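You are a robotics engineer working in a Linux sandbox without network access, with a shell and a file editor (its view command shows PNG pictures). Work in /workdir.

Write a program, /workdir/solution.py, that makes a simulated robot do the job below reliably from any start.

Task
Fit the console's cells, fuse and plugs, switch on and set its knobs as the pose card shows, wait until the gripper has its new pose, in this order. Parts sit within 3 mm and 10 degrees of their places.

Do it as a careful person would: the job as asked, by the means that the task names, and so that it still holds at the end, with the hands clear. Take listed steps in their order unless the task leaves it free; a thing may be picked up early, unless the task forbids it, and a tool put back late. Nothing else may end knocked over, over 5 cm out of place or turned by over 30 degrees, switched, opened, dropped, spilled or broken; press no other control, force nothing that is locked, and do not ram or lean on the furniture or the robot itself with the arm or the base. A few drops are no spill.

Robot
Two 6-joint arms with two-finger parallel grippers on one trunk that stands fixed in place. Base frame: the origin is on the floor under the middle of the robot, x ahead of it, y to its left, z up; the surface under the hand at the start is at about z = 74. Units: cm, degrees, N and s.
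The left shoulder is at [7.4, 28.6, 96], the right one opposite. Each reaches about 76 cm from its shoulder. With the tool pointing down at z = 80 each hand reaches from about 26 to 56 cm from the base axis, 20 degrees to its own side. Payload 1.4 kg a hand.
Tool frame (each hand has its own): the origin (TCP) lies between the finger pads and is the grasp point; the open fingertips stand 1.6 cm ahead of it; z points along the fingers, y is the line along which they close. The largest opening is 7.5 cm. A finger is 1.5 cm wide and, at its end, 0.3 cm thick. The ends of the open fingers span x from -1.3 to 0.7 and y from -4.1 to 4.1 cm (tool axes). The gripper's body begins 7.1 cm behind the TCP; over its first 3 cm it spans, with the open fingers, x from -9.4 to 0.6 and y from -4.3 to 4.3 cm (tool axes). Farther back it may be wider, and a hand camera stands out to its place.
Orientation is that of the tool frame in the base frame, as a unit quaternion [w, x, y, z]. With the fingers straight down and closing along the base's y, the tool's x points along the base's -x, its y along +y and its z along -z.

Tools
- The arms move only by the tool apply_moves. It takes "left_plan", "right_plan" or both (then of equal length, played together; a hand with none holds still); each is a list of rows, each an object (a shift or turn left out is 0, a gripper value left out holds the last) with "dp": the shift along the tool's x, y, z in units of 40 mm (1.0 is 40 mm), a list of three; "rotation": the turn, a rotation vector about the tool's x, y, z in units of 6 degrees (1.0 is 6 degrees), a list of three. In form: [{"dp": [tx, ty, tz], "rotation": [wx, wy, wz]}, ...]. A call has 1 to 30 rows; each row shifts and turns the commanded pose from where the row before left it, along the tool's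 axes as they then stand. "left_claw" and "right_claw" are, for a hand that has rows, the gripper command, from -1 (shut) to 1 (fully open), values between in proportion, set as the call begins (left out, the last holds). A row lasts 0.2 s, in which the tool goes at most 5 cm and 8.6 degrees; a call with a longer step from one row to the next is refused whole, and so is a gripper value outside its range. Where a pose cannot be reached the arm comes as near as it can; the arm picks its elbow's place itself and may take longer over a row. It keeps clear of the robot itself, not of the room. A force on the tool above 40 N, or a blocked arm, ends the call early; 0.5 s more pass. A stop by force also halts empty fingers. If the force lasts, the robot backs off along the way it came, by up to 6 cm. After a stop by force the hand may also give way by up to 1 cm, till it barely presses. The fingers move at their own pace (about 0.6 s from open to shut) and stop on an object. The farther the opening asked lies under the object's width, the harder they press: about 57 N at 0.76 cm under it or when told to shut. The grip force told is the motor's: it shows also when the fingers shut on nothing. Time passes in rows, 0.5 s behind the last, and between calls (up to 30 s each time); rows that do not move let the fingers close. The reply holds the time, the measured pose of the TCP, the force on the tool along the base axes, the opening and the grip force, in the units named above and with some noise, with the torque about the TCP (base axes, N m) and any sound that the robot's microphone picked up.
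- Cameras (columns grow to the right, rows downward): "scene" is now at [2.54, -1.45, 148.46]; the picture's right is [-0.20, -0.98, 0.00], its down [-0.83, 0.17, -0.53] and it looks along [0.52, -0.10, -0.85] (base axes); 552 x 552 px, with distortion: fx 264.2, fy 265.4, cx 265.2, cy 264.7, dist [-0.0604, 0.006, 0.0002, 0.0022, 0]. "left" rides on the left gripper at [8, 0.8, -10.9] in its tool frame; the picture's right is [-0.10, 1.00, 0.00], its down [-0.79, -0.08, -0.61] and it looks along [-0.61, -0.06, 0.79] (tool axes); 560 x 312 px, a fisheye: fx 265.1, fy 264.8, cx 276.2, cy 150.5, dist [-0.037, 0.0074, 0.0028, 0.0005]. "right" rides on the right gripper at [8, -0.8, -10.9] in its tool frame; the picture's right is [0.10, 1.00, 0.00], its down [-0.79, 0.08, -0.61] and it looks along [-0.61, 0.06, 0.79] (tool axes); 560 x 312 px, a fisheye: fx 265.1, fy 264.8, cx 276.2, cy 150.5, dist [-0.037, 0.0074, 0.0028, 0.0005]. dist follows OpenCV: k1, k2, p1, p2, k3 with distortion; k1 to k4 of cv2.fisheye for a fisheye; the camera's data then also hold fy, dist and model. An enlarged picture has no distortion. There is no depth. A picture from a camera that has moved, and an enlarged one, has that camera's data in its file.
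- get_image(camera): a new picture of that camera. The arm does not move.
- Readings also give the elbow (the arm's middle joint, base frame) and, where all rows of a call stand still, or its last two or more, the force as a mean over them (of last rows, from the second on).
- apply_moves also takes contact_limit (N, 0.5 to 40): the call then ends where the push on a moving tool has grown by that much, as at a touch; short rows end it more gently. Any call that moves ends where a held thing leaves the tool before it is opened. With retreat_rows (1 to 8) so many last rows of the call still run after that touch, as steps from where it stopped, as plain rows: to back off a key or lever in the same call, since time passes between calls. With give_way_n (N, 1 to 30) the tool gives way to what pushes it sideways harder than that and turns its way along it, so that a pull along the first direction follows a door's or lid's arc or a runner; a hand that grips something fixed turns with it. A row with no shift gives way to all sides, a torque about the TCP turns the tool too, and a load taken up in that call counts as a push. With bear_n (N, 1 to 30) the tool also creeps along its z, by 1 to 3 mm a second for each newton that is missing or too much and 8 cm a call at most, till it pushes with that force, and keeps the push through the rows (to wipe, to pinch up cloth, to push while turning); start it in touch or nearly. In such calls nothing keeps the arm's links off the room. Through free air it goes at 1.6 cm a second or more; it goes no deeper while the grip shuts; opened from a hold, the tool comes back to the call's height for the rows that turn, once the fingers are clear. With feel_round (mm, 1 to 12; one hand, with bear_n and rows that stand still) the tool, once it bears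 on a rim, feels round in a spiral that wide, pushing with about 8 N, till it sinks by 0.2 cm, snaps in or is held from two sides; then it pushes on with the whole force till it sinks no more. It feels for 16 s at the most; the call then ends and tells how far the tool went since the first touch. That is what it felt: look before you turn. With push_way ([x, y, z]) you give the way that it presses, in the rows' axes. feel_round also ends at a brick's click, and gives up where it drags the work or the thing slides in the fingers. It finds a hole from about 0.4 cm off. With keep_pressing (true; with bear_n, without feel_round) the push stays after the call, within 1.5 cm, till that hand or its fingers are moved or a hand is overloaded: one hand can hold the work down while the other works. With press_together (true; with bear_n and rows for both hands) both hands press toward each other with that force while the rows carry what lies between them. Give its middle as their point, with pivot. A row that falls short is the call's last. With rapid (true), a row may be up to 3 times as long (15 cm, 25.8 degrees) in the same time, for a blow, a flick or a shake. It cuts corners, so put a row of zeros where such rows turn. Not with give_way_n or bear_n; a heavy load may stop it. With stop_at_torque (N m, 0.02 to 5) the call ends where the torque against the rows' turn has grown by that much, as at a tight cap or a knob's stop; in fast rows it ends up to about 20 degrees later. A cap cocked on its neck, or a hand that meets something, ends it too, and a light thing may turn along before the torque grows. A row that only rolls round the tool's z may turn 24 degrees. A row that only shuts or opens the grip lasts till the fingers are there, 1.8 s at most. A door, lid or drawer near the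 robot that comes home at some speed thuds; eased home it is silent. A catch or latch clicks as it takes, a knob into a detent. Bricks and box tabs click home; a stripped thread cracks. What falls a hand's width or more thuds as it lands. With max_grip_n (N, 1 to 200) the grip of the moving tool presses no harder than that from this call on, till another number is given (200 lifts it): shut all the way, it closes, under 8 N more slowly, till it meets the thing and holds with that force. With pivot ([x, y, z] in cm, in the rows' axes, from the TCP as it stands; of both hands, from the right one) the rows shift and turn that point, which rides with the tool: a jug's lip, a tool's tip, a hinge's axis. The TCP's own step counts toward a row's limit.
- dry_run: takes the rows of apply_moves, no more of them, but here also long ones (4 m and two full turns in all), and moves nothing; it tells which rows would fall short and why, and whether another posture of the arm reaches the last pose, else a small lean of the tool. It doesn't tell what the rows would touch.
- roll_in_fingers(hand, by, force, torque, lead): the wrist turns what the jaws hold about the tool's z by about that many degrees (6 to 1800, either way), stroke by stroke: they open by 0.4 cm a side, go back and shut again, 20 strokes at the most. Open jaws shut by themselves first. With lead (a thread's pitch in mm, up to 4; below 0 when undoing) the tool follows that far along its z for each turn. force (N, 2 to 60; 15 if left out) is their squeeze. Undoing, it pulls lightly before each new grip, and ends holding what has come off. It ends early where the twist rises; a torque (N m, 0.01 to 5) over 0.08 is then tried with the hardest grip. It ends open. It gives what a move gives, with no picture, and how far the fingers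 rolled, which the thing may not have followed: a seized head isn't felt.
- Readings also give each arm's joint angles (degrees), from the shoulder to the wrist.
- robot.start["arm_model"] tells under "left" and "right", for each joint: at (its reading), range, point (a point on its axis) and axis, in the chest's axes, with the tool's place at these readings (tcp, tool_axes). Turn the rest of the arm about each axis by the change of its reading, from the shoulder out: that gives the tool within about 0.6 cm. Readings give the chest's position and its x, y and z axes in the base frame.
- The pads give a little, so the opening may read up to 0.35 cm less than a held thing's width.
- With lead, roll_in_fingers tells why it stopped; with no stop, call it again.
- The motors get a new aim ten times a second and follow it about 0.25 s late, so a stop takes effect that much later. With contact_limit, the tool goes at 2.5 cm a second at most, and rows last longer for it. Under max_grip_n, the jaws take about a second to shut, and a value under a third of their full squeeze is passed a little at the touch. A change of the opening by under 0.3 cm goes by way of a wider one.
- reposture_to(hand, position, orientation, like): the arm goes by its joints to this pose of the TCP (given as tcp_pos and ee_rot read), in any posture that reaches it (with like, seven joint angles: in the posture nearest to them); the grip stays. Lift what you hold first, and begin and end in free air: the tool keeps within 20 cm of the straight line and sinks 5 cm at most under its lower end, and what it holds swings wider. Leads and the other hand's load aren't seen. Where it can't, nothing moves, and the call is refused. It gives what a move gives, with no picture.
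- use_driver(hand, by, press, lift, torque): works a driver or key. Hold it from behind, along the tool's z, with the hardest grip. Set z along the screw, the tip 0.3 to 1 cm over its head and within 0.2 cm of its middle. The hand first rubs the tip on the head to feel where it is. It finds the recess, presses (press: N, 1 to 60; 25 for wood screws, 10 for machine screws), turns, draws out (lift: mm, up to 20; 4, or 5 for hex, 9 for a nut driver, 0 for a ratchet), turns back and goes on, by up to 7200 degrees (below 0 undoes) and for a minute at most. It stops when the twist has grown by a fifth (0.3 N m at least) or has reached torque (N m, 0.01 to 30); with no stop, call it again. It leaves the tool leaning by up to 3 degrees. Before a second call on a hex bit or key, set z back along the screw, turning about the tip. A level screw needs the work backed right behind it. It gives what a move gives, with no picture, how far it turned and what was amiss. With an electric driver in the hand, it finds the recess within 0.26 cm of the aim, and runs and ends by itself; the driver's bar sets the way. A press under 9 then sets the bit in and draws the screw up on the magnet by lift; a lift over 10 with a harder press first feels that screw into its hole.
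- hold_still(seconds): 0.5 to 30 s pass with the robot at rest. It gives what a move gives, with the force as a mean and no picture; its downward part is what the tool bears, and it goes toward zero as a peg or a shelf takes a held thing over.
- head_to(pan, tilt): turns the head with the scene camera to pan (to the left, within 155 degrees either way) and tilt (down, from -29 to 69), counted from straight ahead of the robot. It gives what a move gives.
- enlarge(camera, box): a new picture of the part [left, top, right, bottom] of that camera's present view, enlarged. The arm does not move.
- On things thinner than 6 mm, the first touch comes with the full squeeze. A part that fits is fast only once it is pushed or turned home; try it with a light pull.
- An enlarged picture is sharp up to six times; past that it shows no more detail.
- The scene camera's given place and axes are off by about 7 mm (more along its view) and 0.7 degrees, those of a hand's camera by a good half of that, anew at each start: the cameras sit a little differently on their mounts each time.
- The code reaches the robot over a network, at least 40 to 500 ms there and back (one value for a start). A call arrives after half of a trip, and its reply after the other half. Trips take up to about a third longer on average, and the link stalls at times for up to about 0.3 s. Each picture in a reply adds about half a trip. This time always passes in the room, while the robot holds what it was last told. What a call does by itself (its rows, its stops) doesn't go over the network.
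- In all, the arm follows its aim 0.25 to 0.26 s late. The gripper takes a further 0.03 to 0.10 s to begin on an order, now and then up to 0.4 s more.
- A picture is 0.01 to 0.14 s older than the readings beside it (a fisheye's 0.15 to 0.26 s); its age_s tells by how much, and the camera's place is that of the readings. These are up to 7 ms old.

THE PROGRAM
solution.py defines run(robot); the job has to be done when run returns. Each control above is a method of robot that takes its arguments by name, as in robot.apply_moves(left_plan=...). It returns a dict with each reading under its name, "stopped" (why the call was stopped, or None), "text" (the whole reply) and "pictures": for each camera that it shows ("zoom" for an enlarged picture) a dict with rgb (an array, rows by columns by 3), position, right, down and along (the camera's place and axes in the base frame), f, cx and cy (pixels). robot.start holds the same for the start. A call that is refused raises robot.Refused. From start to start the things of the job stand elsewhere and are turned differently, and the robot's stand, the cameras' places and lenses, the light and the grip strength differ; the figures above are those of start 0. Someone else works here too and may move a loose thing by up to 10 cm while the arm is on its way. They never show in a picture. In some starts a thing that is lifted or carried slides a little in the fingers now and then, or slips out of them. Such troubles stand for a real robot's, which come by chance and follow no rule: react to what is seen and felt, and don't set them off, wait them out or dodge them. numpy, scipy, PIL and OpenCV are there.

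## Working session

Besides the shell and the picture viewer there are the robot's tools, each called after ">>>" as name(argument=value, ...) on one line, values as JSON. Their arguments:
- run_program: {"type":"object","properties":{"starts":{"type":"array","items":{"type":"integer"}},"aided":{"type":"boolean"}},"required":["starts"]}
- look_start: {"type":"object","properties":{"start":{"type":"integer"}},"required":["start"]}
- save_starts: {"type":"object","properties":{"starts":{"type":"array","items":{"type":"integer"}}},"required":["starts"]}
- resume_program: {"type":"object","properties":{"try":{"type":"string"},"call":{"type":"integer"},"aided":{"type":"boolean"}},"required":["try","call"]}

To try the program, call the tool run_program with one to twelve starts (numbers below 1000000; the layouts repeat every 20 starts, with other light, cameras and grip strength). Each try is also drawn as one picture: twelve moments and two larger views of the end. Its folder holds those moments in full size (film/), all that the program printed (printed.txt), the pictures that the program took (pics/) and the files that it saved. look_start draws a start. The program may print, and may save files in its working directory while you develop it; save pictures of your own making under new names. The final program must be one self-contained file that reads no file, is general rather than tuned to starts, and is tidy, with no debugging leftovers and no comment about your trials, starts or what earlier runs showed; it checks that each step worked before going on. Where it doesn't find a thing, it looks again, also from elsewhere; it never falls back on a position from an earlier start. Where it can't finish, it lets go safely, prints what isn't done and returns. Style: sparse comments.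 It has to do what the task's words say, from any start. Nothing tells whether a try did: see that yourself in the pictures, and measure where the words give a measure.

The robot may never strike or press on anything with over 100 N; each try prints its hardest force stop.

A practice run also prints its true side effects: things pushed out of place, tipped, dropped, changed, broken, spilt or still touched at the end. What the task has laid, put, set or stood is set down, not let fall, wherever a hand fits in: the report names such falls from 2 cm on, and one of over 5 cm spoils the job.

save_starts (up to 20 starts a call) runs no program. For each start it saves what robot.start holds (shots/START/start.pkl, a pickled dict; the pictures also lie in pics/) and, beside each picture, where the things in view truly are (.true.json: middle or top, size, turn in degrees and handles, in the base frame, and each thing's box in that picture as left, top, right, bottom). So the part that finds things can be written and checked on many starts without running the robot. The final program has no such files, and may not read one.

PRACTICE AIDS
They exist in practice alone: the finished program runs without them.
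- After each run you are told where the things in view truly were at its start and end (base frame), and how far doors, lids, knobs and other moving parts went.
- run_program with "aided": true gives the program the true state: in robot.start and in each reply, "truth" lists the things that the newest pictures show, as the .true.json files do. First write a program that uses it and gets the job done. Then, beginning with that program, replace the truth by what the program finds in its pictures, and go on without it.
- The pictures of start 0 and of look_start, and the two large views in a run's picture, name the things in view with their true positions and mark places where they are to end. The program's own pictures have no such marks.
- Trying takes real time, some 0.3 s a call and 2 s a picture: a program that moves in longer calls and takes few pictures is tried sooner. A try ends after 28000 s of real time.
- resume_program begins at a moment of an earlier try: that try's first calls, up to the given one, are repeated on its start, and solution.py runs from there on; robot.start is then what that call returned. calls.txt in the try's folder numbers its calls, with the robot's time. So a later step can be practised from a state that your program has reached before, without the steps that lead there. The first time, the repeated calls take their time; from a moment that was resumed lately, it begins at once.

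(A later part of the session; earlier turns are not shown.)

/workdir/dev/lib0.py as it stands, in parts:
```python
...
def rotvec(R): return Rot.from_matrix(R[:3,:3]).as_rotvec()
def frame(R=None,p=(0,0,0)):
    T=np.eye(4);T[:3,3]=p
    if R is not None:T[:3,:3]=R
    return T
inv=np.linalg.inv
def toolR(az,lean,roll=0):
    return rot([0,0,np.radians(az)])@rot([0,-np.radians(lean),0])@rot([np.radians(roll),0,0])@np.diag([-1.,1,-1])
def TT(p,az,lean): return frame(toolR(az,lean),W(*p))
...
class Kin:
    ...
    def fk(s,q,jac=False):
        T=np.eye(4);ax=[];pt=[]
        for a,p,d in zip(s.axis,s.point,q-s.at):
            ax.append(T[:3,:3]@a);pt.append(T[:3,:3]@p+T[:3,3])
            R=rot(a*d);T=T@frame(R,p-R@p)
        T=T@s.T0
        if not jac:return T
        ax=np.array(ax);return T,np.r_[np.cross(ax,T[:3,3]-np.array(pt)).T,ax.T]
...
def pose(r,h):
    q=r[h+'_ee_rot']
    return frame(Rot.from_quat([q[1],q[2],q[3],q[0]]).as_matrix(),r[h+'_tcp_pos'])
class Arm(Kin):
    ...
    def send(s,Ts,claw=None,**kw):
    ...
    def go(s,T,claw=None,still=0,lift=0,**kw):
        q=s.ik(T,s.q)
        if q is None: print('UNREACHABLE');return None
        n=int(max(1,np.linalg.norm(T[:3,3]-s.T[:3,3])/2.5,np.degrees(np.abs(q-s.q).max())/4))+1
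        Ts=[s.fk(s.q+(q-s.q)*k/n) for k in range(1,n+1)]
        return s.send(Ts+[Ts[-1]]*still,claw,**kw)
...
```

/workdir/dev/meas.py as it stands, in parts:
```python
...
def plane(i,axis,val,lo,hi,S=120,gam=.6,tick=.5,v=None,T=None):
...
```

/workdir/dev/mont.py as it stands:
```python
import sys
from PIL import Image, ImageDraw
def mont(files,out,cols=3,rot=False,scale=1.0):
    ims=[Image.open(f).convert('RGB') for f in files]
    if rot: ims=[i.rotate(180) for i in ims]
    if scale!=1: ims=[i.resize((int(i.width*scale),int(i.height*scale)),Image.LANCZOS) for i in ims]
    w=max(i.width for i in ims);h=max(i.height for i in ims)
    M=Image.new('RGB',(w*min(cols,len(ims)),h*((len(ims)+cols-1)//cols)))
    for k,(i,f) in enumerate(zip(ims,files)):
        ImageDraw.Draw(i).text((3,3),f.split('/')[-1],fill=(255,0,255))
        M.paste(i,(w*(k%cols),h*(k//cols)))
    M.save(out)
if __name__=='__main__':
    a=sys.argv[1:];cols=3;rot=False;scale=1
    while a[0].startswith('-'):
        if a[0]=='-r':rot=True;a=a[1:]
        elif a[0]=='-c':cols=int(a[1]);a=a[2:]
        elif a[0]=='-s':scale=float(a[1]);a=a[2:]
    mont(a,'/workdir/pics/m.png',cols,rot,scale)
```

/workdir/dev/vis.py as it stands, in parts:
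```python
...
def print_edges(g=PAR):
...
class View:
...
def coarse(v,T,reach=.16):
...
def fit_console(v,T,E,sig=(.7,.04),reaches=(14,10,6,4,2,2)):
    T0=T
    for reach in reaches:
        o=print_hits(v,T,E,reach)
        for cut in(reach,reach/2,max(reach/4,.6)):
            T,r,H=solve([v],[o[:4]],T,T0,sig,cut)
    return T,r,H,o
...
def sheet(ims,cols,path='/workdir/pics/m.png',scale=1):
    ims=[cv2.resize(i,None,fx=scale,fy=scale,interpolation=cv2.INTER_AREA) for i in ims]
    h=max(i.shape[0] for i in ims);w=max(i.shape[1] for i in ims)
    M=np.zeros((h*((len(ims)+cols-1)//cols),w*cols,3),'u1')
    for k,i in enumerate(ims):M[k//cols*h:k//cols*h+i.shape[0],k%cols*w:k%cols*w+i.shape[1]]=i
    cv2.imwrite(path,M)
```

>>> run_program(starts=[1])

```text
start 1: the program crashed; ended at 104 s after 82 calls; force stops 0; side effects: none; picture: runs/007_start1/film.png
truly, at the start (base frame, cm): console cell middle [39.3, -26.6, 76.0], turned -135.0 degrees; console cell middle [36.1, -23.4, 76.0], turned 45.0 degrees; console cell middle [32.9, -20.2, 76.0], turned -135.0 degrees; console cell middle [29.8, -17.0, 76.0], turned -135.0 degrees; red servo plug middle [53.1, -17.3, 76.4], turned -135.0 degrees; yellow servo plug middle [47.2, -23.3, 76.4], turned -135.0 degrees; green servo plug middle [56.1, -14.4, 76.4], turned -135.0 degrees; blue servo plug middle [50.1, -20.3, 76.4], turned -135.0 degrees; trainer arm middle [77.9, 5.5, 77.9], turned 45.0 degrees; claw dial middle [41.9, -8.4, 79.4], turned to 54.0 degrees (shut 0.0, open 270.0); console switch middle [38.0, -12.1, 78.7], turned to -12.0 degrees (shut -12.0, open 12.0); roll dial middle [46.2, -4.2, 79.4], turned to 135.0 degrees (shut 0.0, open 270.0); lift dial middle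 [50.4, 0.1, 79.4], turned to 0.0 degrees (shut 0.0, open 270.0); blue wiping cloth middle [34.4, -46.8, 75.4], its own corners [[35.5, -63.6, 74.1], [49.1, -50.3, 74.1], [32.1, -31.7, 74.1], [20.5, -42.4, 74.1]], 45% lying open; servo console middle [49.1, -6.0, 77.3], turned -135.0 degrees; pan dial middle [54.7, 4.3, 79.4], turned to 54.0 degrees (shut 0.0, open 270.0)
truly, at the end (base frame, cm): console cell middle [39.3, -26.6, 76.0], turned -135.0 degrees; console cell middle [36.1, -23.4, 76.0], turned 45.0 degrees; console cell middle [32.9, -20.2, 76.0], turned -135.0 degrees; console cell middle [29.8, -17.0, 76.0], turned -135.0 degrees; console fuse middle [60.1, 10.6, 75.9], turned -135.0 degrees; red servo plug middle [53.1, -17.3, 76.4], turned -135.0 degrees; yellow servo plug middle [47.2, -23.3, 76.4], turned -135.0 degrees; green servo plug middle [56.1, -14.4, 76.4], turned -135.0 degrees; blue servo plug middle [50.1, -20.3, 76.4], turned -135.0 degrees; trainer arm middle [77.9, 5.5, 77.9], turned 45.0 degrees; pan dial middle [54.7, 4.3, 79.4], turned to 54.0 degrees (shut 0.0, open 270.0); trainer project board middle [56.9, 1.8, 74.9], turned -135.0 degrees; lift dial middle [50.4, 0.1, 79.4], turned to 0.0 degrees (shut 0.0, open 270.0); roll servo lead middle [64.0, -10.3, 75.5]; servo console middle [49.1, -6.0, 77.3], turned -135.0 degrees; pan servo lead middle [62.9, -12.7, 75.5]
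truly, parts that move: claw dial turns from 0 (shut) to 270 (open) degrees: 54 at the start, 54 to 54 on the way, 54 at the end; console switch turns from -12 (shut) to 12 (open) degrees: -12 at the start, -12 to -12 on the way, -12 at the end; roll dial turns from 0 (shut) to 270 (open) degrees: 135 at the start, 135 to 135 on the way, 135 at the end; lift dial turns from 0 (shut) to 270 (open) degrees: 0 at the start, 0 to 0 on the way, 0 at the end; pan dial turns from 0 (shut) to 270 (open) degrees: 54 at the start, 54 to 54 on the way, 54 at the end
still t 50.2 err [-0.15 -0.52  0.48] dq [-0.21 -1.24  1.13  0.29  0.61 -0.25] F [-2.3, -2.0, 0.9] w 1.5  
still t 51.2 err [-0.15 -0.51  0.48] dq [-0.2  -1.23  1.11  0.3   0.62 -0.24] F [-1.7, -1.1, -0.6] w 1.5  
still t 52.1 err [-0.17 -0.51  0.49] dq [-0.19 -1.3   1.21  0.26  0.62 -0.23] F [-1.6, -1.5, 0.0] w 1.5  
still t 53.1 err [-0.16 -0.51  0.49] dq [-0.19 -1.27  1.15  0.29  0.62 -0.24] F [-2.9, -0.4, 0.3] w 1.5  
int (-12, 4.6, 83) 0.16 -0.11 0.67 r0.6 | 0.21 -0.00 0.45 r0.8 | -0.07 -0.05 -0.44 r0.6 | -0.07 -0.01 -0.41 r0.2 | -0.13 -0.02 -0.37 r0.6 | -0.10 -0.04 -0.44 r0.3
int (-2, 4.6, 83) -0.34 -0.18 0.21 r0.4 | 0.32 0.16 0.31 r0.5 | 0.20 0.07 -0.18 r0.5 | 0.09 -0.07 -0.20 r0.6 | 0.02 -0.07 -0.23 r0.5 | -0.18 -0.11 -0.27 r0.6
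int (8, 3, 83) -0.35 -0.19 0.29 r0.7 | 0.10 0.06 0.01 r0.4 | 0.36 0.14 -0.02 r0.8 | 0.12 0.09 -0.07 r0.5 | -0.10 -0.08 -0.04 r0.4 | -0.07 -0.05 -0.05 r0.3
band (-12, 4.6, 83) -0.09 -0.32 0.51 r0.2 | -0.02 0.06 -0.04 r0.3 | 0.29 0.23 0.26 r1.0 | -0.08 -0.02 -0.03 r0.4 | -0.16 -0.04 -0.16 r0.4 | -0.09 -0.03 -0.18 r0.4
band (-2, 4.6, 83) -0.18 -0.27 0.36 r0.5 | 0.05 -0.01 0.14 r0.3 | 0.01 -0.01 -0.20 r0.1 | -0.28 -0.02 -0.16 r0.7 | -0.06 0.08 0.00 r0.3 | 0.07 -0.15 -0.03 r0.4
band (8, 3, 83) -0.39 -0.12 0.25 r0.6 | 0.02 0.04 0.01 r0.4 | 0.11 -0.04 0.02 r0.5 | -0.10 -0.05 -0.06 r0.4 | -0.07 -0.00 -0.08 r0.2 | -0.06 -0.06 -0.14 r0.1
Traceback (most recent call last):
  File "solution.py", line 113, in run
    R.send([R.fk(q+band*a*(-1)**k) for k,a in enumerate(np.linspace(2.5,.6,10))]+[R.fk(q)]*2)
    ~~~~~~^^^^^^^^^^^^^^^^^^^^^^^^^^^^^^^^^^^^^^^^^^^^^^^^^^^^^^^^^^^^^^^^^^^^^^^^^^^^^^^^^^^
  File "solution.py", line 55, in send
    s.r=s.robot.apply_moves(**a,**kw)
        ~~~~~~~~~~~~~~~~~~~^^^^^^^^^^
Refused: row 2 steps farther than a row can; nothing moved
```

```bash
cd /workdir; cat dev/lib0.py > solution.py; cat >> solution.py <<'EOF'
def run(robot):
    L=Arm(robot,'left');R=Arm(robot,'right')
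    fr=[]
    cl=lambda r:{k:v for k,v in r.items() if k not in('pictures','text')}
    L.go(frame(toolR(0,0),[27,31,98.]))
    try:
        for p,lean in (((-9,5,86),36),((8,3,86),0)):
            R.go(TT(p,45,lean));q0=R.q.copy()
            for j,A in enumerate((.7,1.6,1.5,1.2,1.0,1.0)):
                for a in np.r_[np.linspace(0,1,7)[1:],np.linspace(1,-1,17)[1:],np.linspace(-1,0,9)[1:]]:
                    q=q0.copy();q[j]+=np.radians(A*a)
                    R.send([R.fk(q)]);fr.append((j,q0,q,cl(R.r)))
    finally:
        pickle.dump(dict(fr=fr,model=robot.start['arm_model']),open('log.pkl','wb'))
EOF
cat > dev/t.py <<'EOF'
import sys;sys.path.insert(0,'dev')
from lib0 import *
import glob
D=pickle.load(open(sorted(glob.glob('runs/*/log.pkl'))[-1],'rb'));K=Kin(D['model']['right'])
def est(r):
    q=np.radians(r['right_joint angles'])[J];F,Jm=K.fk(q,True);T=pose(r,'right')
    e=np.r_[T[:3,3]-F[:3,3],rotvec(T@inv(F))];w=np.r_[[1/.01]*3,[1/np.radians(.07)]*3]
    A=np.r_[Jm*w[:,None],np.eye(6)/np.radians(.04)]
    return q+np.linalg.lstsq(A,np.r_[e*w,np.zeros(6)],rcond=None)[0]
im=np.full((900,1500,3),255,'u1');cols=[(255,0,0),(0,160,0),(0,0,255),(200,0,200),(0,160,200),(100,100,100)]
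for n in range(2):
    F=D['fr'][180*n:180*n+180];c=np.degrees([f[2]-f[1] for f in F]);m=np.degrees([est(f[3])-f[1] for f in F])
    for j in range(6):
        o=np.array([125+250*j,130+450*n]);sl=slice(30*j,30*j+30)
        cv2.line(im,o-[100,-100],o+[100,-100],(200,200,200))
        pts=(o+np.c_[c[sl,j],-m[sl,j]]*70).astype('i4');cv2.polylines(im,[pts],False,cols[j])
        for p in pts:cv2.circle(im,p,2,cols[j],-1)
        cv2.polylines(im,[np.c_[np.arange(180)*8.3,350+450*n-m[:,j]*55].astype('i4')],False,cols[j])
cv2.imwrite('pics/m.png',im)
EOF
```

```text
(no output)
```

>>> run_program(starts=[1])

```text
start 1: the program ran to its end; ended at 286 s after 363 calls; force stops 0; side effects: none; picture: runs/008_start1/film.png
truly, at the start (base frame, cm): console cell middle [39.3, -26.6, 76.0], turned -135.0 degrees; console cell middle [36.1, -23.4, 76.0], turned 45.0 degrees; console cell middle [32.9, -20.2, 76.0], turned -135.0 degrees; console cell middle [29.8, -17.0, 76.0], turned -135.0 degrees; red servo plug middle [53.1, -17.3, 76.4], turned -135.0 degrees; yellow servo plug middle [47.2, -23.3, 76.4], turned -135.0 degrees; green servo plug middle [56.1, -14.4, 76.4], turned -135.0 degrees; blue servo plug middle [50.1, -20.3, 76.4], turned -135.0 degrees; trainer arm middle [77.9, 5.5, 77.9], turned 45.0 degrees; claw dial middle [41.9, -8.4, 79.4], turned to 54.0 degrees (shut 0.0, open 270.0); console switch middle [38.0, -12.1, 78.7], turned to -12.0 degrees (shut -12.0, open 12.0); roll dial middle [46.2, -4.2, 79.4], turned to 135.0 degrees (shut 0.0, open 270.0); lift dial middle [50.4, 0.1, 79.4], turned to 0.0 degrees (shut 0.0, open 270.0); blue wiping cloth middle [34.4, -46.8, 75.4], its own corners [[35.5, -63.6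, 74.1], [49.1, -50.3, 74.1], [32.1, -31.7, 74.1], [20.5, -42.4, 74.1]], 45% lying open; servo console middle [49.1, -6.0, 77.3], turned -135.0 degrees; pan dial middle [54.7, 4.3, 79.4], turned to 54.0 degrees (shut 0.0, open 270.0)
truly, at the end (base frame, cm): console cell middle [39.3, -26.6, 76.0], turned -135.0 degrees; console cell middle [36.1, -23.4, 76.0], turned 45.0 degrees; console cell middle [32.9, -20.2, 76.0], turned -135.0 degrees; console cell middle [29.8, -17.0, 76.0], turned -135.0 degrees; red servo plug middle [53.1, -17.3, 76.4], turned -135.0 degrees; yellow servo plug middle [47.2, -23.3, 76.4], turned -135.0 degrees; green servo plug middle [56.1, -14.4, 76.4], turned -135.0 degrees; blue servo plug middle [50.1, -20.3, 76.4], turned -135.0 degrees; trainer arm middle [77.9, 5.5, 77.9], turned 45.0 degrees; claw dial middle [41.9, -8.4, 79.4], turned to 54.0 degrees (shut 0.0, open 270.0); console switch middle [38.0, -12.1, 78.7], turned to -12.0 degrees (shut -12.0, open 12.0); roll dial middle [46.2, -4.2, 79.4], turned to 135.0 degrees (shut 0.0, open 270.0); servo console middle [49.1, -6.0, 77.3], turned -135.0 degrees; lift dial middle [50.4, 0.1, 79.4], turned to 0.0 degrees (shut 0.0, open 270.0); lift servo lead middle [60.8, -17.7, 75.4]; claw servo lead middle [61.9, -15.2, 75.4]
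truly, parts that move: claw dial turns from 0 (shut) to 270 (open) degrees: 54 at the start, 54 to 54 on the way, 54 at the end; console switch turns from -12 (shut) to 12 (open) degrees: -12 at the start, -12 to -12 on the way, -12 at the end; roll dial turns from 0 (shut) to 270 (open) degrees: 135 at the start, 135 to 135 on the way, 135 at the end; lift dial turns from 0 (shut) to 270 (open) degrees: 0 at the start, 0 to 0 on the way, 0 at the end; pan dial turns from 0 (shut) to 270 (open) degrees: 54 at the start, 54 to 54 on the way, 54 at the end
```

```bash
cd /workdir; python3 dev/t.py
```

```text
(no output)
```

View /workdir/pics/m.png

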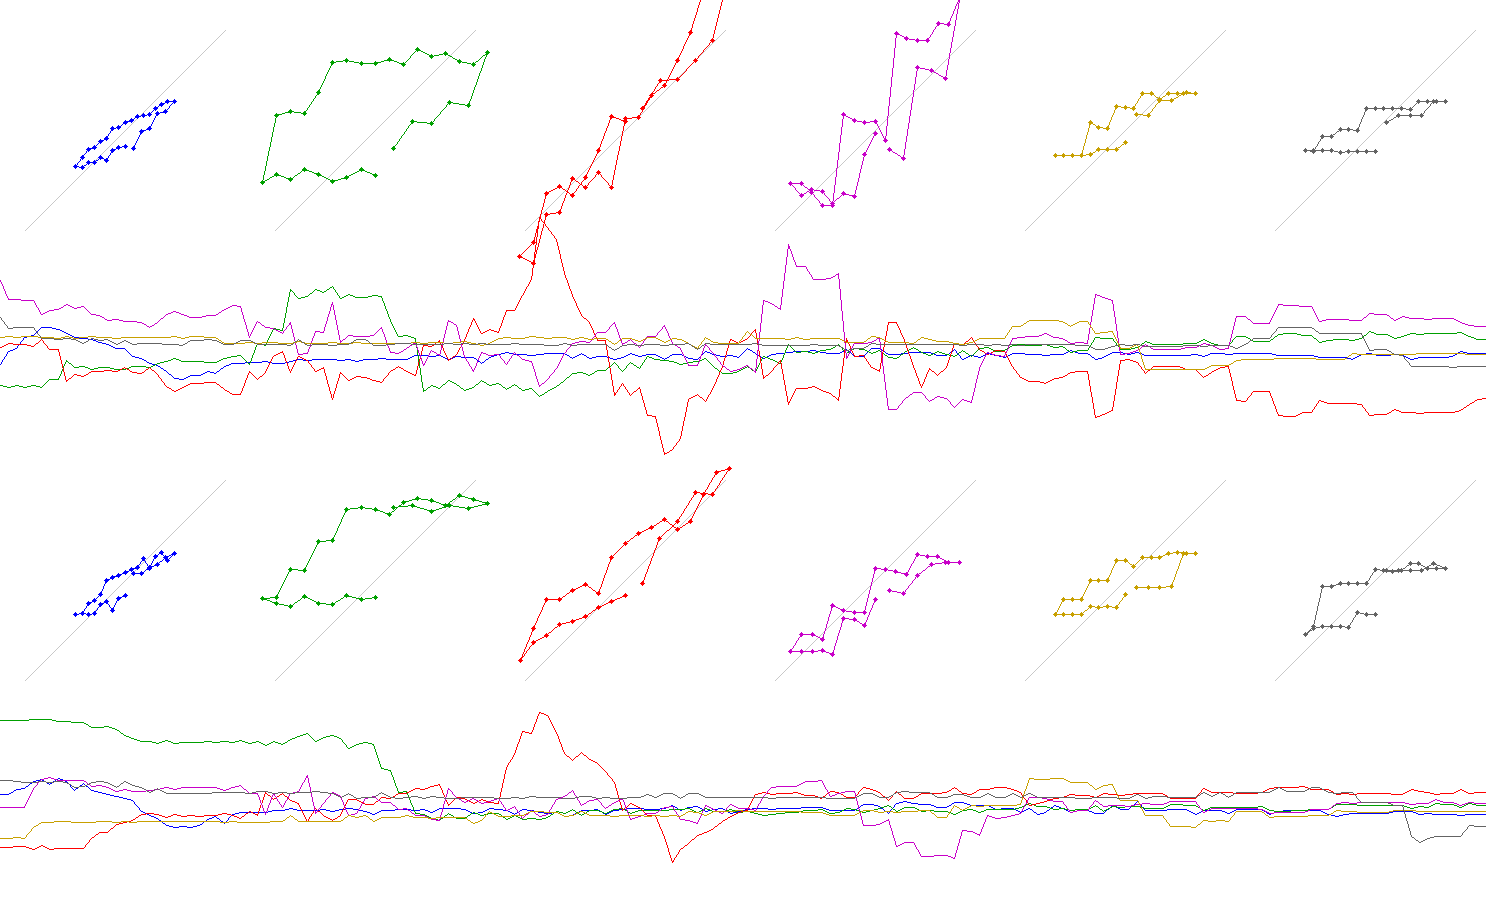

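```bash
cd /workdir
cat dev/lib0.py > solution.py; cat >> solution.py <<'EOF'
def run(robot):
    L=Arm(robot,'left');R=Arm(robot,'right')
    L.go(frame(toolR(0,0),[27,31,98.]))
    rng=np.random.default_rng(0)
    for mode in ('g.5','g.8','wig','long'):
        for p,lean in (((-12,4.6,85),38),((-5,4.6,85),28),((8,3,85),0)):
            R.go(TT((p[0]+3,p[1]+rng.normal(),p[2]+3),45,lean+3));G=TT(p,45,lean);R.go(G);out=[]
            for it in range(12):
                e=pose(R.r,'right')[:3,3]-G[:3,3];out.append((e@U,e@V,e[2]))
                T=R.T.copy();T[:2,3]-=e[:2]*(.8 if mode=='g.8' else .5);T[2,3]-=.15
                if mode=='wig':
                    R.send([frame(None,a*np.array([np.cos(2.4*k),np.sin(2.4*k),0]))@T for k,a in enumerate(np.linspace(.5,.1,6))]+[T])
                elif mode=='long':
                    T[2,3]+=.15
                    R.send([frame(None,[0,0,a])@T for a in (1.3,2.6,1.8,1.0,.5,.2,0)])
                else: R.send([T])
            out=np.array(out)*10
            print(mode,p,'\n  u',out[:,0].round(1),'\n  v',out[:,1].round(1),'\n  z',out[:,2].round(1))
EOF
```

```text
(no output)
```

>>> run_program(starts=[2])

```text
start 2: the program ran to its end; ended at 300 s after 169 calls; force stops 0; side effects: none; picture: runs/009_start2/film.png
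truly, at the start (base frame, cm): console cell middle [39.3, -26.6, 76.0], turned -135.0 degrees; console cell middle [36.1, -23.4, 76.0], turned 45.0 degrees; console cell middle [32.9, -20.2, 76.0], turned -135.0 degrees; console cell middle [29.8, -17.0, 76.0], turned -135.0 degrees; console fuse middle [60.1, 10.6, 75.9], turned -135.0 degrees; red servo plug middle [53.1, -17.3, 76.4], turned -135.0 degrees; yellow servo plug middle [47.2, -23.3, 76.4], turned -135.0 degrees; green servo plug middle [56.1, -14.4, 76.4], turned -135.0 degrees; blue servo plug middle [50.1, -20.3, 76.4], turned -135.0 degrees; trainer arm middle [77.9, 5.5, 77.9], turned 45.0 degrees; console switch middle [38.0, -12.1, 78.7], turned to -12.0 degrees (shut -12.0, open 12.0); claw dial middle [41.9, -8.4, 79.4], turned to 54.0 degrees (shut 0.0, open 270.0); roll dial middle [46.2, -4.2, 79.4], turned to 135.0 degrees (shut 0.0, open 270.0); lift dial middle [50.4, 0.1, 79.4], turned to 0.0 degrees (shut 0.0, open 270.0); blue wiping cloth middle [34.4, -46.8, 75.4], its own corners [[35.5, -63.6, 74.1], [49.1, -50.3, 74.1], [32.1, -31.7, 74.1], [20.5, -42.4, 74.1]], 45% lying open; servo console middle [49.1, -6.0, 77.3], turned -135.0 degrees
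truly, at the end (base frame, cm): console cell middle [39.3, -26.6, 76.0], turned -135.0 degrees; console cell middle [36.1, -23.4, 76.0], turned 45.0 degrees; console cell middle [32.9, -20.2, 76.0], turned -135.0 degrees; console cell middle [29.8, -17.0, 76.0], turned -135.0 degrees; console fuse middle [60.1, 10.6, 75.9], turned -135.0 degrees; red servo plug middle [53.1, -17.3, 76.4], turned -135.0 degrees; yellow servo plug middle [47.2, -23.3, 76.4], turned -135.0 degrees; blue servo plug middle [50.1, -20.3, 76.4], turned -135.0 degrees; trainer arm middle [77.9, 5.5, 77.9], turned 45.0 degrees; claw dial middle [41.9, -8.4, 79.4], turned to 54.0 degrees (shut 0.0, open 270.0); console switch middle [38.0, -12.1, 78.7], turned to -12.0 degrees (shut -12.0, open 12.0); roll dial middle [46.2, -4.2, 79.4], turned to 135.0 degrees (shut 0.0, open 270.0); servo console middle [49.1, -6.0, 77.3], turned -135.0 degrees; lift dial middle [50.4, 0.1, 79.4], turned to 0.0 degrees (shut 0.0, open 270.0); lift servo lead middle [60.8, -17.7, 75.4]; claw servo lead middle [61.9, -15.2, 75.4]
truly, parts that move: console switch turns from -12 (shut) to 12 (open) degrees: -12 at the start, -12 to -12 on the way, -12 at the end; claw dial turns from 0 (shut) to 270 (open) degrees: 54 at the start, 54 to 54 on the way, 54 at the end; roll dial turns from 0 (shut) to 270 (open) degrees: 135 at the start, 135 to 135 on the way, 135 at the end; lift dial turns from 0 (shut) to 270 (open) degrees: 0 at the start, 0 to 0 on the way, 0 at the end; pan dial turns from 0 (shut) to 270 (open) degrees: 54 at the start, 54 to 54 on the way, 54 at the end
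 -0.8 -1.1 -1.8 -8.1 -8.2 -8.2 -8. ]
g.5 (-5, 4.6, 85) 
  u [ 0.8  0.3  0.1  0.3  0.9  0.4 -0.6 -2.  -1.4 -1.  -0.4  0.6] 
  v [ 2.9  0.9 -0.1 -0.3  0.2 -0.6 -0.1  0.5 -0.1 -0.3 -0.3 -0.4] 
  z [  5.1   3.9   3.9   2.7   1.2  -0.6  -0.1  -0.6  -3.2  -5.4  -7.3 -10.4]
g.5 (8, 3, 85) 
  u [ 2.4  0.5 -0.2 -0.  -0.2 -0.4 -0.9 -1.4 -0.2 -1.1 -0.2 -0.2] 
  v [ 0.5  1.1  0.3 -0.1 -0.1 -0.   0.3  0.5 -0.2 -0.  -0.2 -0.2] 
  z [  1.6   1.7   1.1  -0.8  -1.2  -1.2  -3.3  -4.3  -6.8  -7.5  -9.5 -10.2]
g.8 (-12, 4.6, 85) 
  u [ 0.4 -0.1 -0.2  0.2  0.4  0.6 -0.4 -1.  -0.7  0.3 -0.3  0.1] 
  v [ 2.3  0.7  0.7 -0.2 -0.2 -0.8 -0.4  0.6 -0.7 -0.7 -0.5  0.1] 
  z [ 5.9  6.8  6.7  2.7  2.3  0.8  1.   0.1 -3.5 -7.2 -7.6 -9.4]
g.8 (-5, 4.6, 85) 
  u [ 0.8  0.6  0.4  0.  -0.4 -1.1 -0.4 -0.7 -0.6  0.6 -0.4 -0.4] 
  v [ 1.7  0.8  0.  -0.7 -0.1 -0.3 -0.7 -0.4  0.2  1.2 -0.4  0.2] 
  z [ 4.8  2.9  3.   2.7  2.5  2.6  0.  -0.6 -1.7 -4.3 -5.6 -6.7]
g.8 (8, 3, 85) 
  u [ 1.2 -0.2 -0.7 -0.2 -0.2 -0.3 -1.4  1.4  1.8  1.7  0.3 -0.3] 
  v [ 1.8  0.5 -0.2 -0.  -0.1 -0.1  0.6 -1.1 -1.1 -0.5 -0.7 -0.4] 
  z [  3.6   1.8   1.8   0.7  -0.5  -0.7  -1.4  -6.5  -6.9 -10.4 -12.  -13.1]
wig (-12, 4.6, 85) 
  u [ 0.8  1.3  1.1  0.3  0.8 -1.7  1.3  0.4  0.2 -0.9  1.7 -0.5] 
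  v [ 3.2 -1.7 -1.  -0.4 -1.  -0.5 -0.3  0.2  0.2  0.7 -0.7 -1. ] 
  z [  6.4  -2.8  -9.  -10.1 -13.9  -7.1 -16.2 -16.9 -19.1 -15.7 -24.  -22. ]
wig (-5, 4.6, 85) 
  u [ 1.4 -0.1  0.6 -0.3  0.7 -0.1  0.8 -0.1 -0.1  0.3 -0.4  0.3] 
  v [ 2.1 -0.7 -0.3 -0.5 -1.  -0.9 -0.   0.1  0.2  0.6  0.7 -0.3] 
  z [  3.2  -0.5  -3.4  -5.9  -8.9 -10.4 -12.9 -13.9 -15.8 -17.9 -18.3 -20.9]
wig (8, 3, 85) 
  u [ 2.   0.4 -0.6  0.7 -0.2  0.6 -0.8  0.5 -1.   0.5  0.1 -0.2] 
  v [ 1.9 -1.2 -0.4 -0.5  0.1 -0.2 -0.7  0.4  0.1 -0.4  0.2  0.2] 
  z [  1.   -3.6  -4.2  -7.7  -7.6  -9.8 -11.9 -14.6 -14.  -16.  -16.8 -19.2]
long (-12, 4.6, 85) 
  u [ 0.8  2.6  0.  -2.3  1.   0.4 -1.3  1.5  2.  -1.3  1.1  0.2] 
  v [ 3.4  1.2  0.5  1.2 -0.4 -0.4  0.2 -0.9 -0.7 -0.2 -1.1 -1. ] 
  z [  4.6  -6.4  -2.6   6.9  -5.2  -5.1  -0.5 -10.1  -9.5  -8.4 -10.8 -12.8]
long (-5, 4.6, 85) 
  u [-0.1 -2.3 -0.4  0.6 -1.   0.4  0.8 -0.5 -1.  -0.3 -0.6  0.3] 
  v [ 2.4  2.2  0.3 -0.   0.  -0.3 -0.5  0.1  0.2 -0.2 -0.3 -0.8] 
  z [3.9 8.1 4.5 1.9 4.4 2.2 1.7 4.6 5.  3.5 3.7 2.2]
long (8, 3, 85) 
  u [-0.7 -3.8  0.3  0.7  0.2 -0.2 -0.  -0.7 -0.2  0.7 -0.1 -0.5] 
  v [ 0.8  1.4  0.4 -0.1  0.1 -0.1  0.1  0.5 -0.3 -0.9  0.1  0.8] 
  z [2.2 6.6 1.7 0.7 1.1 2.3 2.1 3.  2.6 1.1 2.2 2.5]
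```

```bash
cd /workdir; head -22 $(ls -d runs/*|tail -1)/printed.txt; ls runs/007_start1/pics/*zoom.png | xargs -n1 basename | tr '\n' ' '
```

```text
g.5 (-12, 4.6, 85) 
  u [ 0.9  0.9 -0.3 -0.3 -0.1  0.  -0.3 -1.1  1.1  0.8 -0.3 -1.1] 
  v [ 2.6  1.6  0.3  0.2  0.2  0.2 -0.3  0.  -0.9 -0.9 -0.5 -0.5] 
  z [ 6.8  5.1  4.2  2.3 -0.5 -0.8 -1.1 -1.8 -8.1 -8.2 -8.2 -8. ]
g.5 (-5, 4.6, 85) 
  u [ 0.8  0.3  0.1  0.3  0.9  0.4 -0.6 -2.  -1.4 -1.  -0.4  0.6] 
  v [ 2.9  0.9 -0.1 -0.3  0.2 -0.6 -0.1  0.5 -0.1 -0.3 -0.3 -0.4] 
  z [  5.1   3.9   3.9   2.7   1.2  -0.6  -0.1  -0.6  -3.2  -5.4  -7.3 -10.4]
g.5 (8, 3, 85) 
  u [ 2.4  0.5 -0.2 -0.  -0.2 -0.4 -0.9 -1.4 -0.2 -1.1 -0.2 -0.2] 
  v [ 0.5  1.1  0.3 -0.1 -0.1 -0.   0.3  0.5 -0.2 -0.  -0.2 -0.2] 
  z [  1.6   1.7   1.1  -0.8  -1.2  -1.2  -3.3  -4.3  -6.8  -7.5  -9.5 -10.2]
g.8 (-12, 4.6, 85) 
  u [ 0.4 -0.1 -0.2  0.2  0.4  0.6 -0.4 -1.  -0.7  0.3 -0.3  0.1] 
  v [ 2.3  0.7  0.7 -0.2 -0.2 -0.8 -0.4  0.6 -0.7 -0.7 -0.5  0.1] 
  z [ 5.9  6.8  6.7  2.7  2.3  0.8  1.   0.1 -3.5 -7.2 -7.6 -9.4]
g.8 (-5, 4.6, 85) 
  u [ 0.8  0.6  0.4  0.  -0.4 -1.1 -0.4 -0.7 -0.6  0.6 -0.4 -0.4] 
  v [ 1.7  0.8  0.  -0.7 -0.1 -0.3 -0.7 -0.4  0.2  1.2 -0.4  0.2] 
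  z [ 4.8  2.9  3.   2.7  2.5  2.6  0.  -0.6 -1.7 -4.3 -5.6 -6.7]
g.8 (8, 3, 85) 
  u [ 1.2 -0.2 -0.7 -0.2 -0.2 -0.3 -1.4  1.4  1.8  1.7  0.3 -0.3] 
005_zoom.png 007_zoom.png 010_zoom.png 012_zoom.png 014_zoom.png 018_zoom.png 020_zoom.png 023_zoom.png 025_zoom.png 027_zoom.png 030_zoom.png 032_zoom.png 033_zoom.png 036_zoom.png 037_zoom.png 
```

```bash
cd /workdir
cd runs/007_start1/pics; python3 /workdir/dev/mont.py -r -c 4 -s 0.8 005_zoom.png 010_zoom.png 018_zoom.png 023_zoom.png 030_zoom.png 032_zoom.png 033_zoom.png 037_zoom.png
```

```text
(no output)
```

View /workdir/pics/m.png

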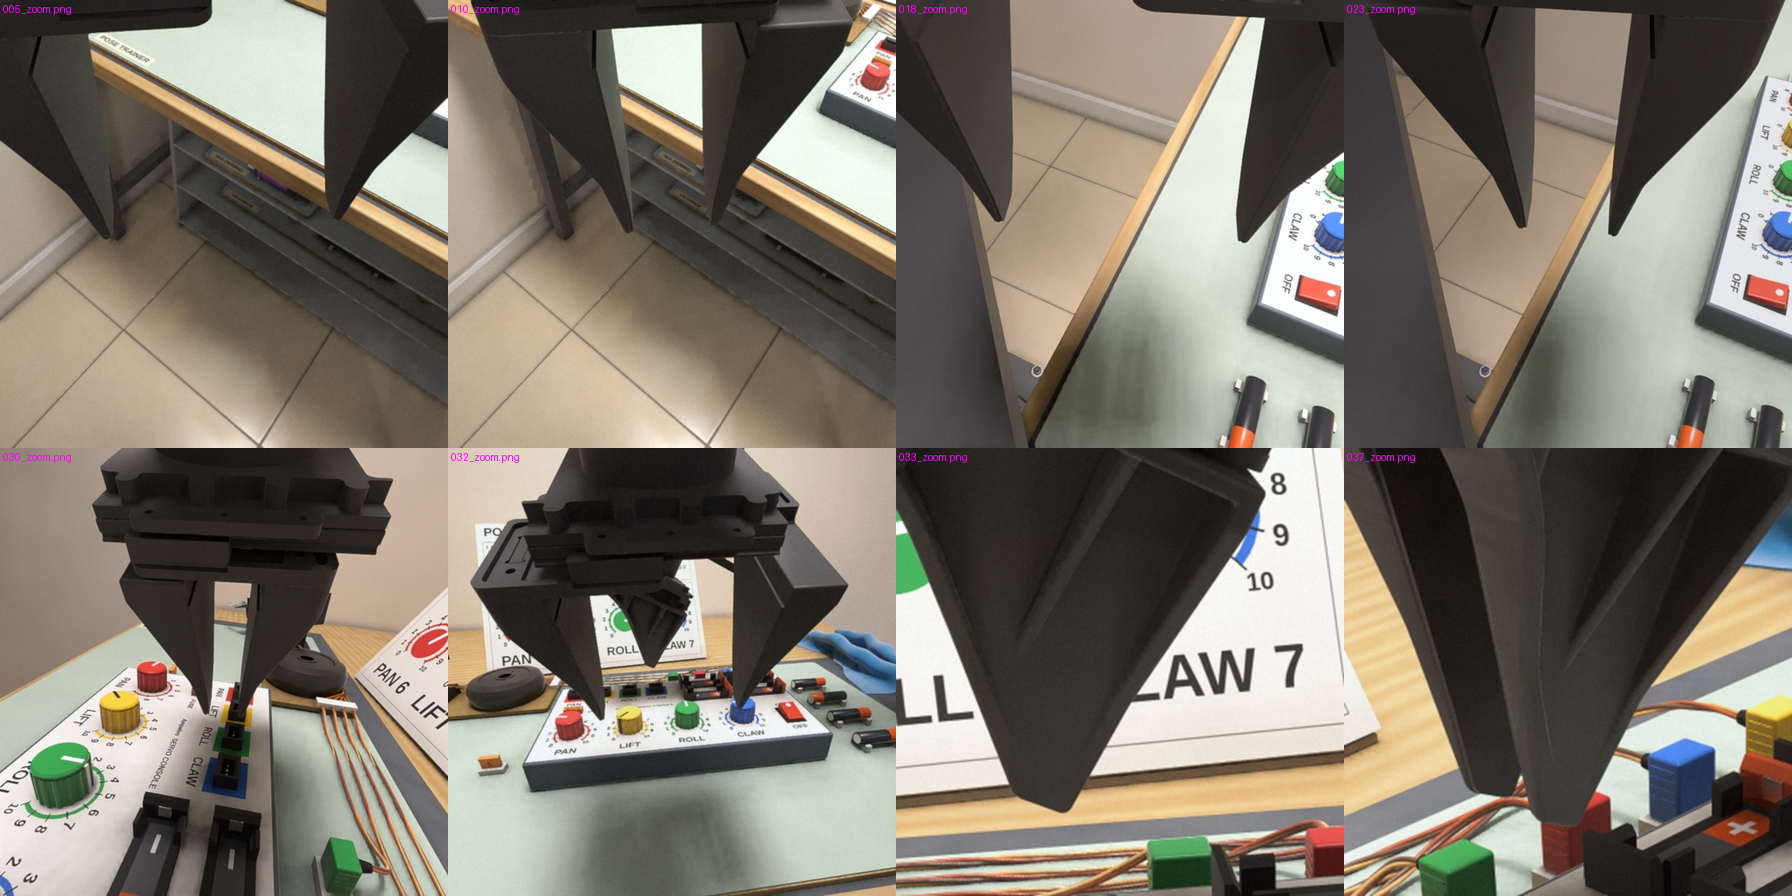

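```bash
cd /workdir; cat >> dev/meas.py <<'EOF'
def load(run,n,kind='zoom'):
    import glob
    f=glob.glob('/workdir/runs/%03d_*/pics/%03d_%s.png'%(run,n,kind))[0]
    p=json.load(open(f[:-3]+'json'));p['rgb']=cv2.imread(f)[...,::-1].copy();return View(p)
TK=frame(np.c_[U,V,[0,0,1]],[49.1,-6.0,78.3])
def fix(v):
    return fit_console(v,coarse(v,inv(v.told)@TK),print_edges(),sig=(3,.2))[0]
def mount(h):
    s=1 if h=='left' else -1
    return frame(Rot.from_matrix(np.array([[-.1*s,1,0],[-.79,-.08*s,-.61],[-.61,-.06*s,.79]]).T).as_matrix(),[8,.8*s,-10.9])
EOF
cat > dev/t.py <<'EOF'
import sys;sys.path.insert(0,'dev')
from meas import *
for h in('left','right'):
    Ms=[]
    for s in range(20):
        d=pickle.load(open(f'shots/{s}/start.pkl','rb'));m=d['arm_model'][h]
        Ms.append(inv(Kin(m).T0)@View(d['pictures'][h]).told)
    Ms=np.array(Ms);print(h,Ms[:,:3,3].mean(0),Ms[:,:3,3].std(0),np.degrees([rotvec(inv(mount(h))@M) for M in Ms]).mean(0),np.degrees([rotvec(inv(mount(h))@M) for M in Ms]).std(0), d['pictures'][h]['f'],d['pictures'][h]['cx'],d['pictures'][h]['cy'])
r=load(7,30);Tr=fix(r);tool=inv(Tr)@inv(mount('right'));print(tool)
ims=[]
for a,b,y in((32,33,-.75),(36,37,-.75),(36,37,.75)):
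    w=load(7,a);n=load(7,b);T=inv(n.told)@w.told@fix(w)
    F=T@tool@np.diag([1,-1,-1,1.])
    ims.append(plane(0,1,y,(-3.5,-2.5),(1.5,3),S=110,v=n,T=F))
sheet(ims,3)
EOF
python3 dev/t.py
```

```text
left [  8.01   0.78 -10.9 ] [0.07 0.06 0.04] [-0.08  0.06 -0.12] [0.05 0.06 0.05] 265.1 276.2 150.5
right [  8.01  -0.8  -10.94] [0.04 0.04 0.01] [-0.08 -0.04  0.12] [0.05 0.06 0.06] 265.1 276.2 150.5
[[ 0.89  0.05 -0.45 -1.93]
 [ 0.07 -1.    0.03  3.83]
 [-0.45 -0.06 -0.89  5.67]
 [ 0.    0.    0.    1.  ]]
```

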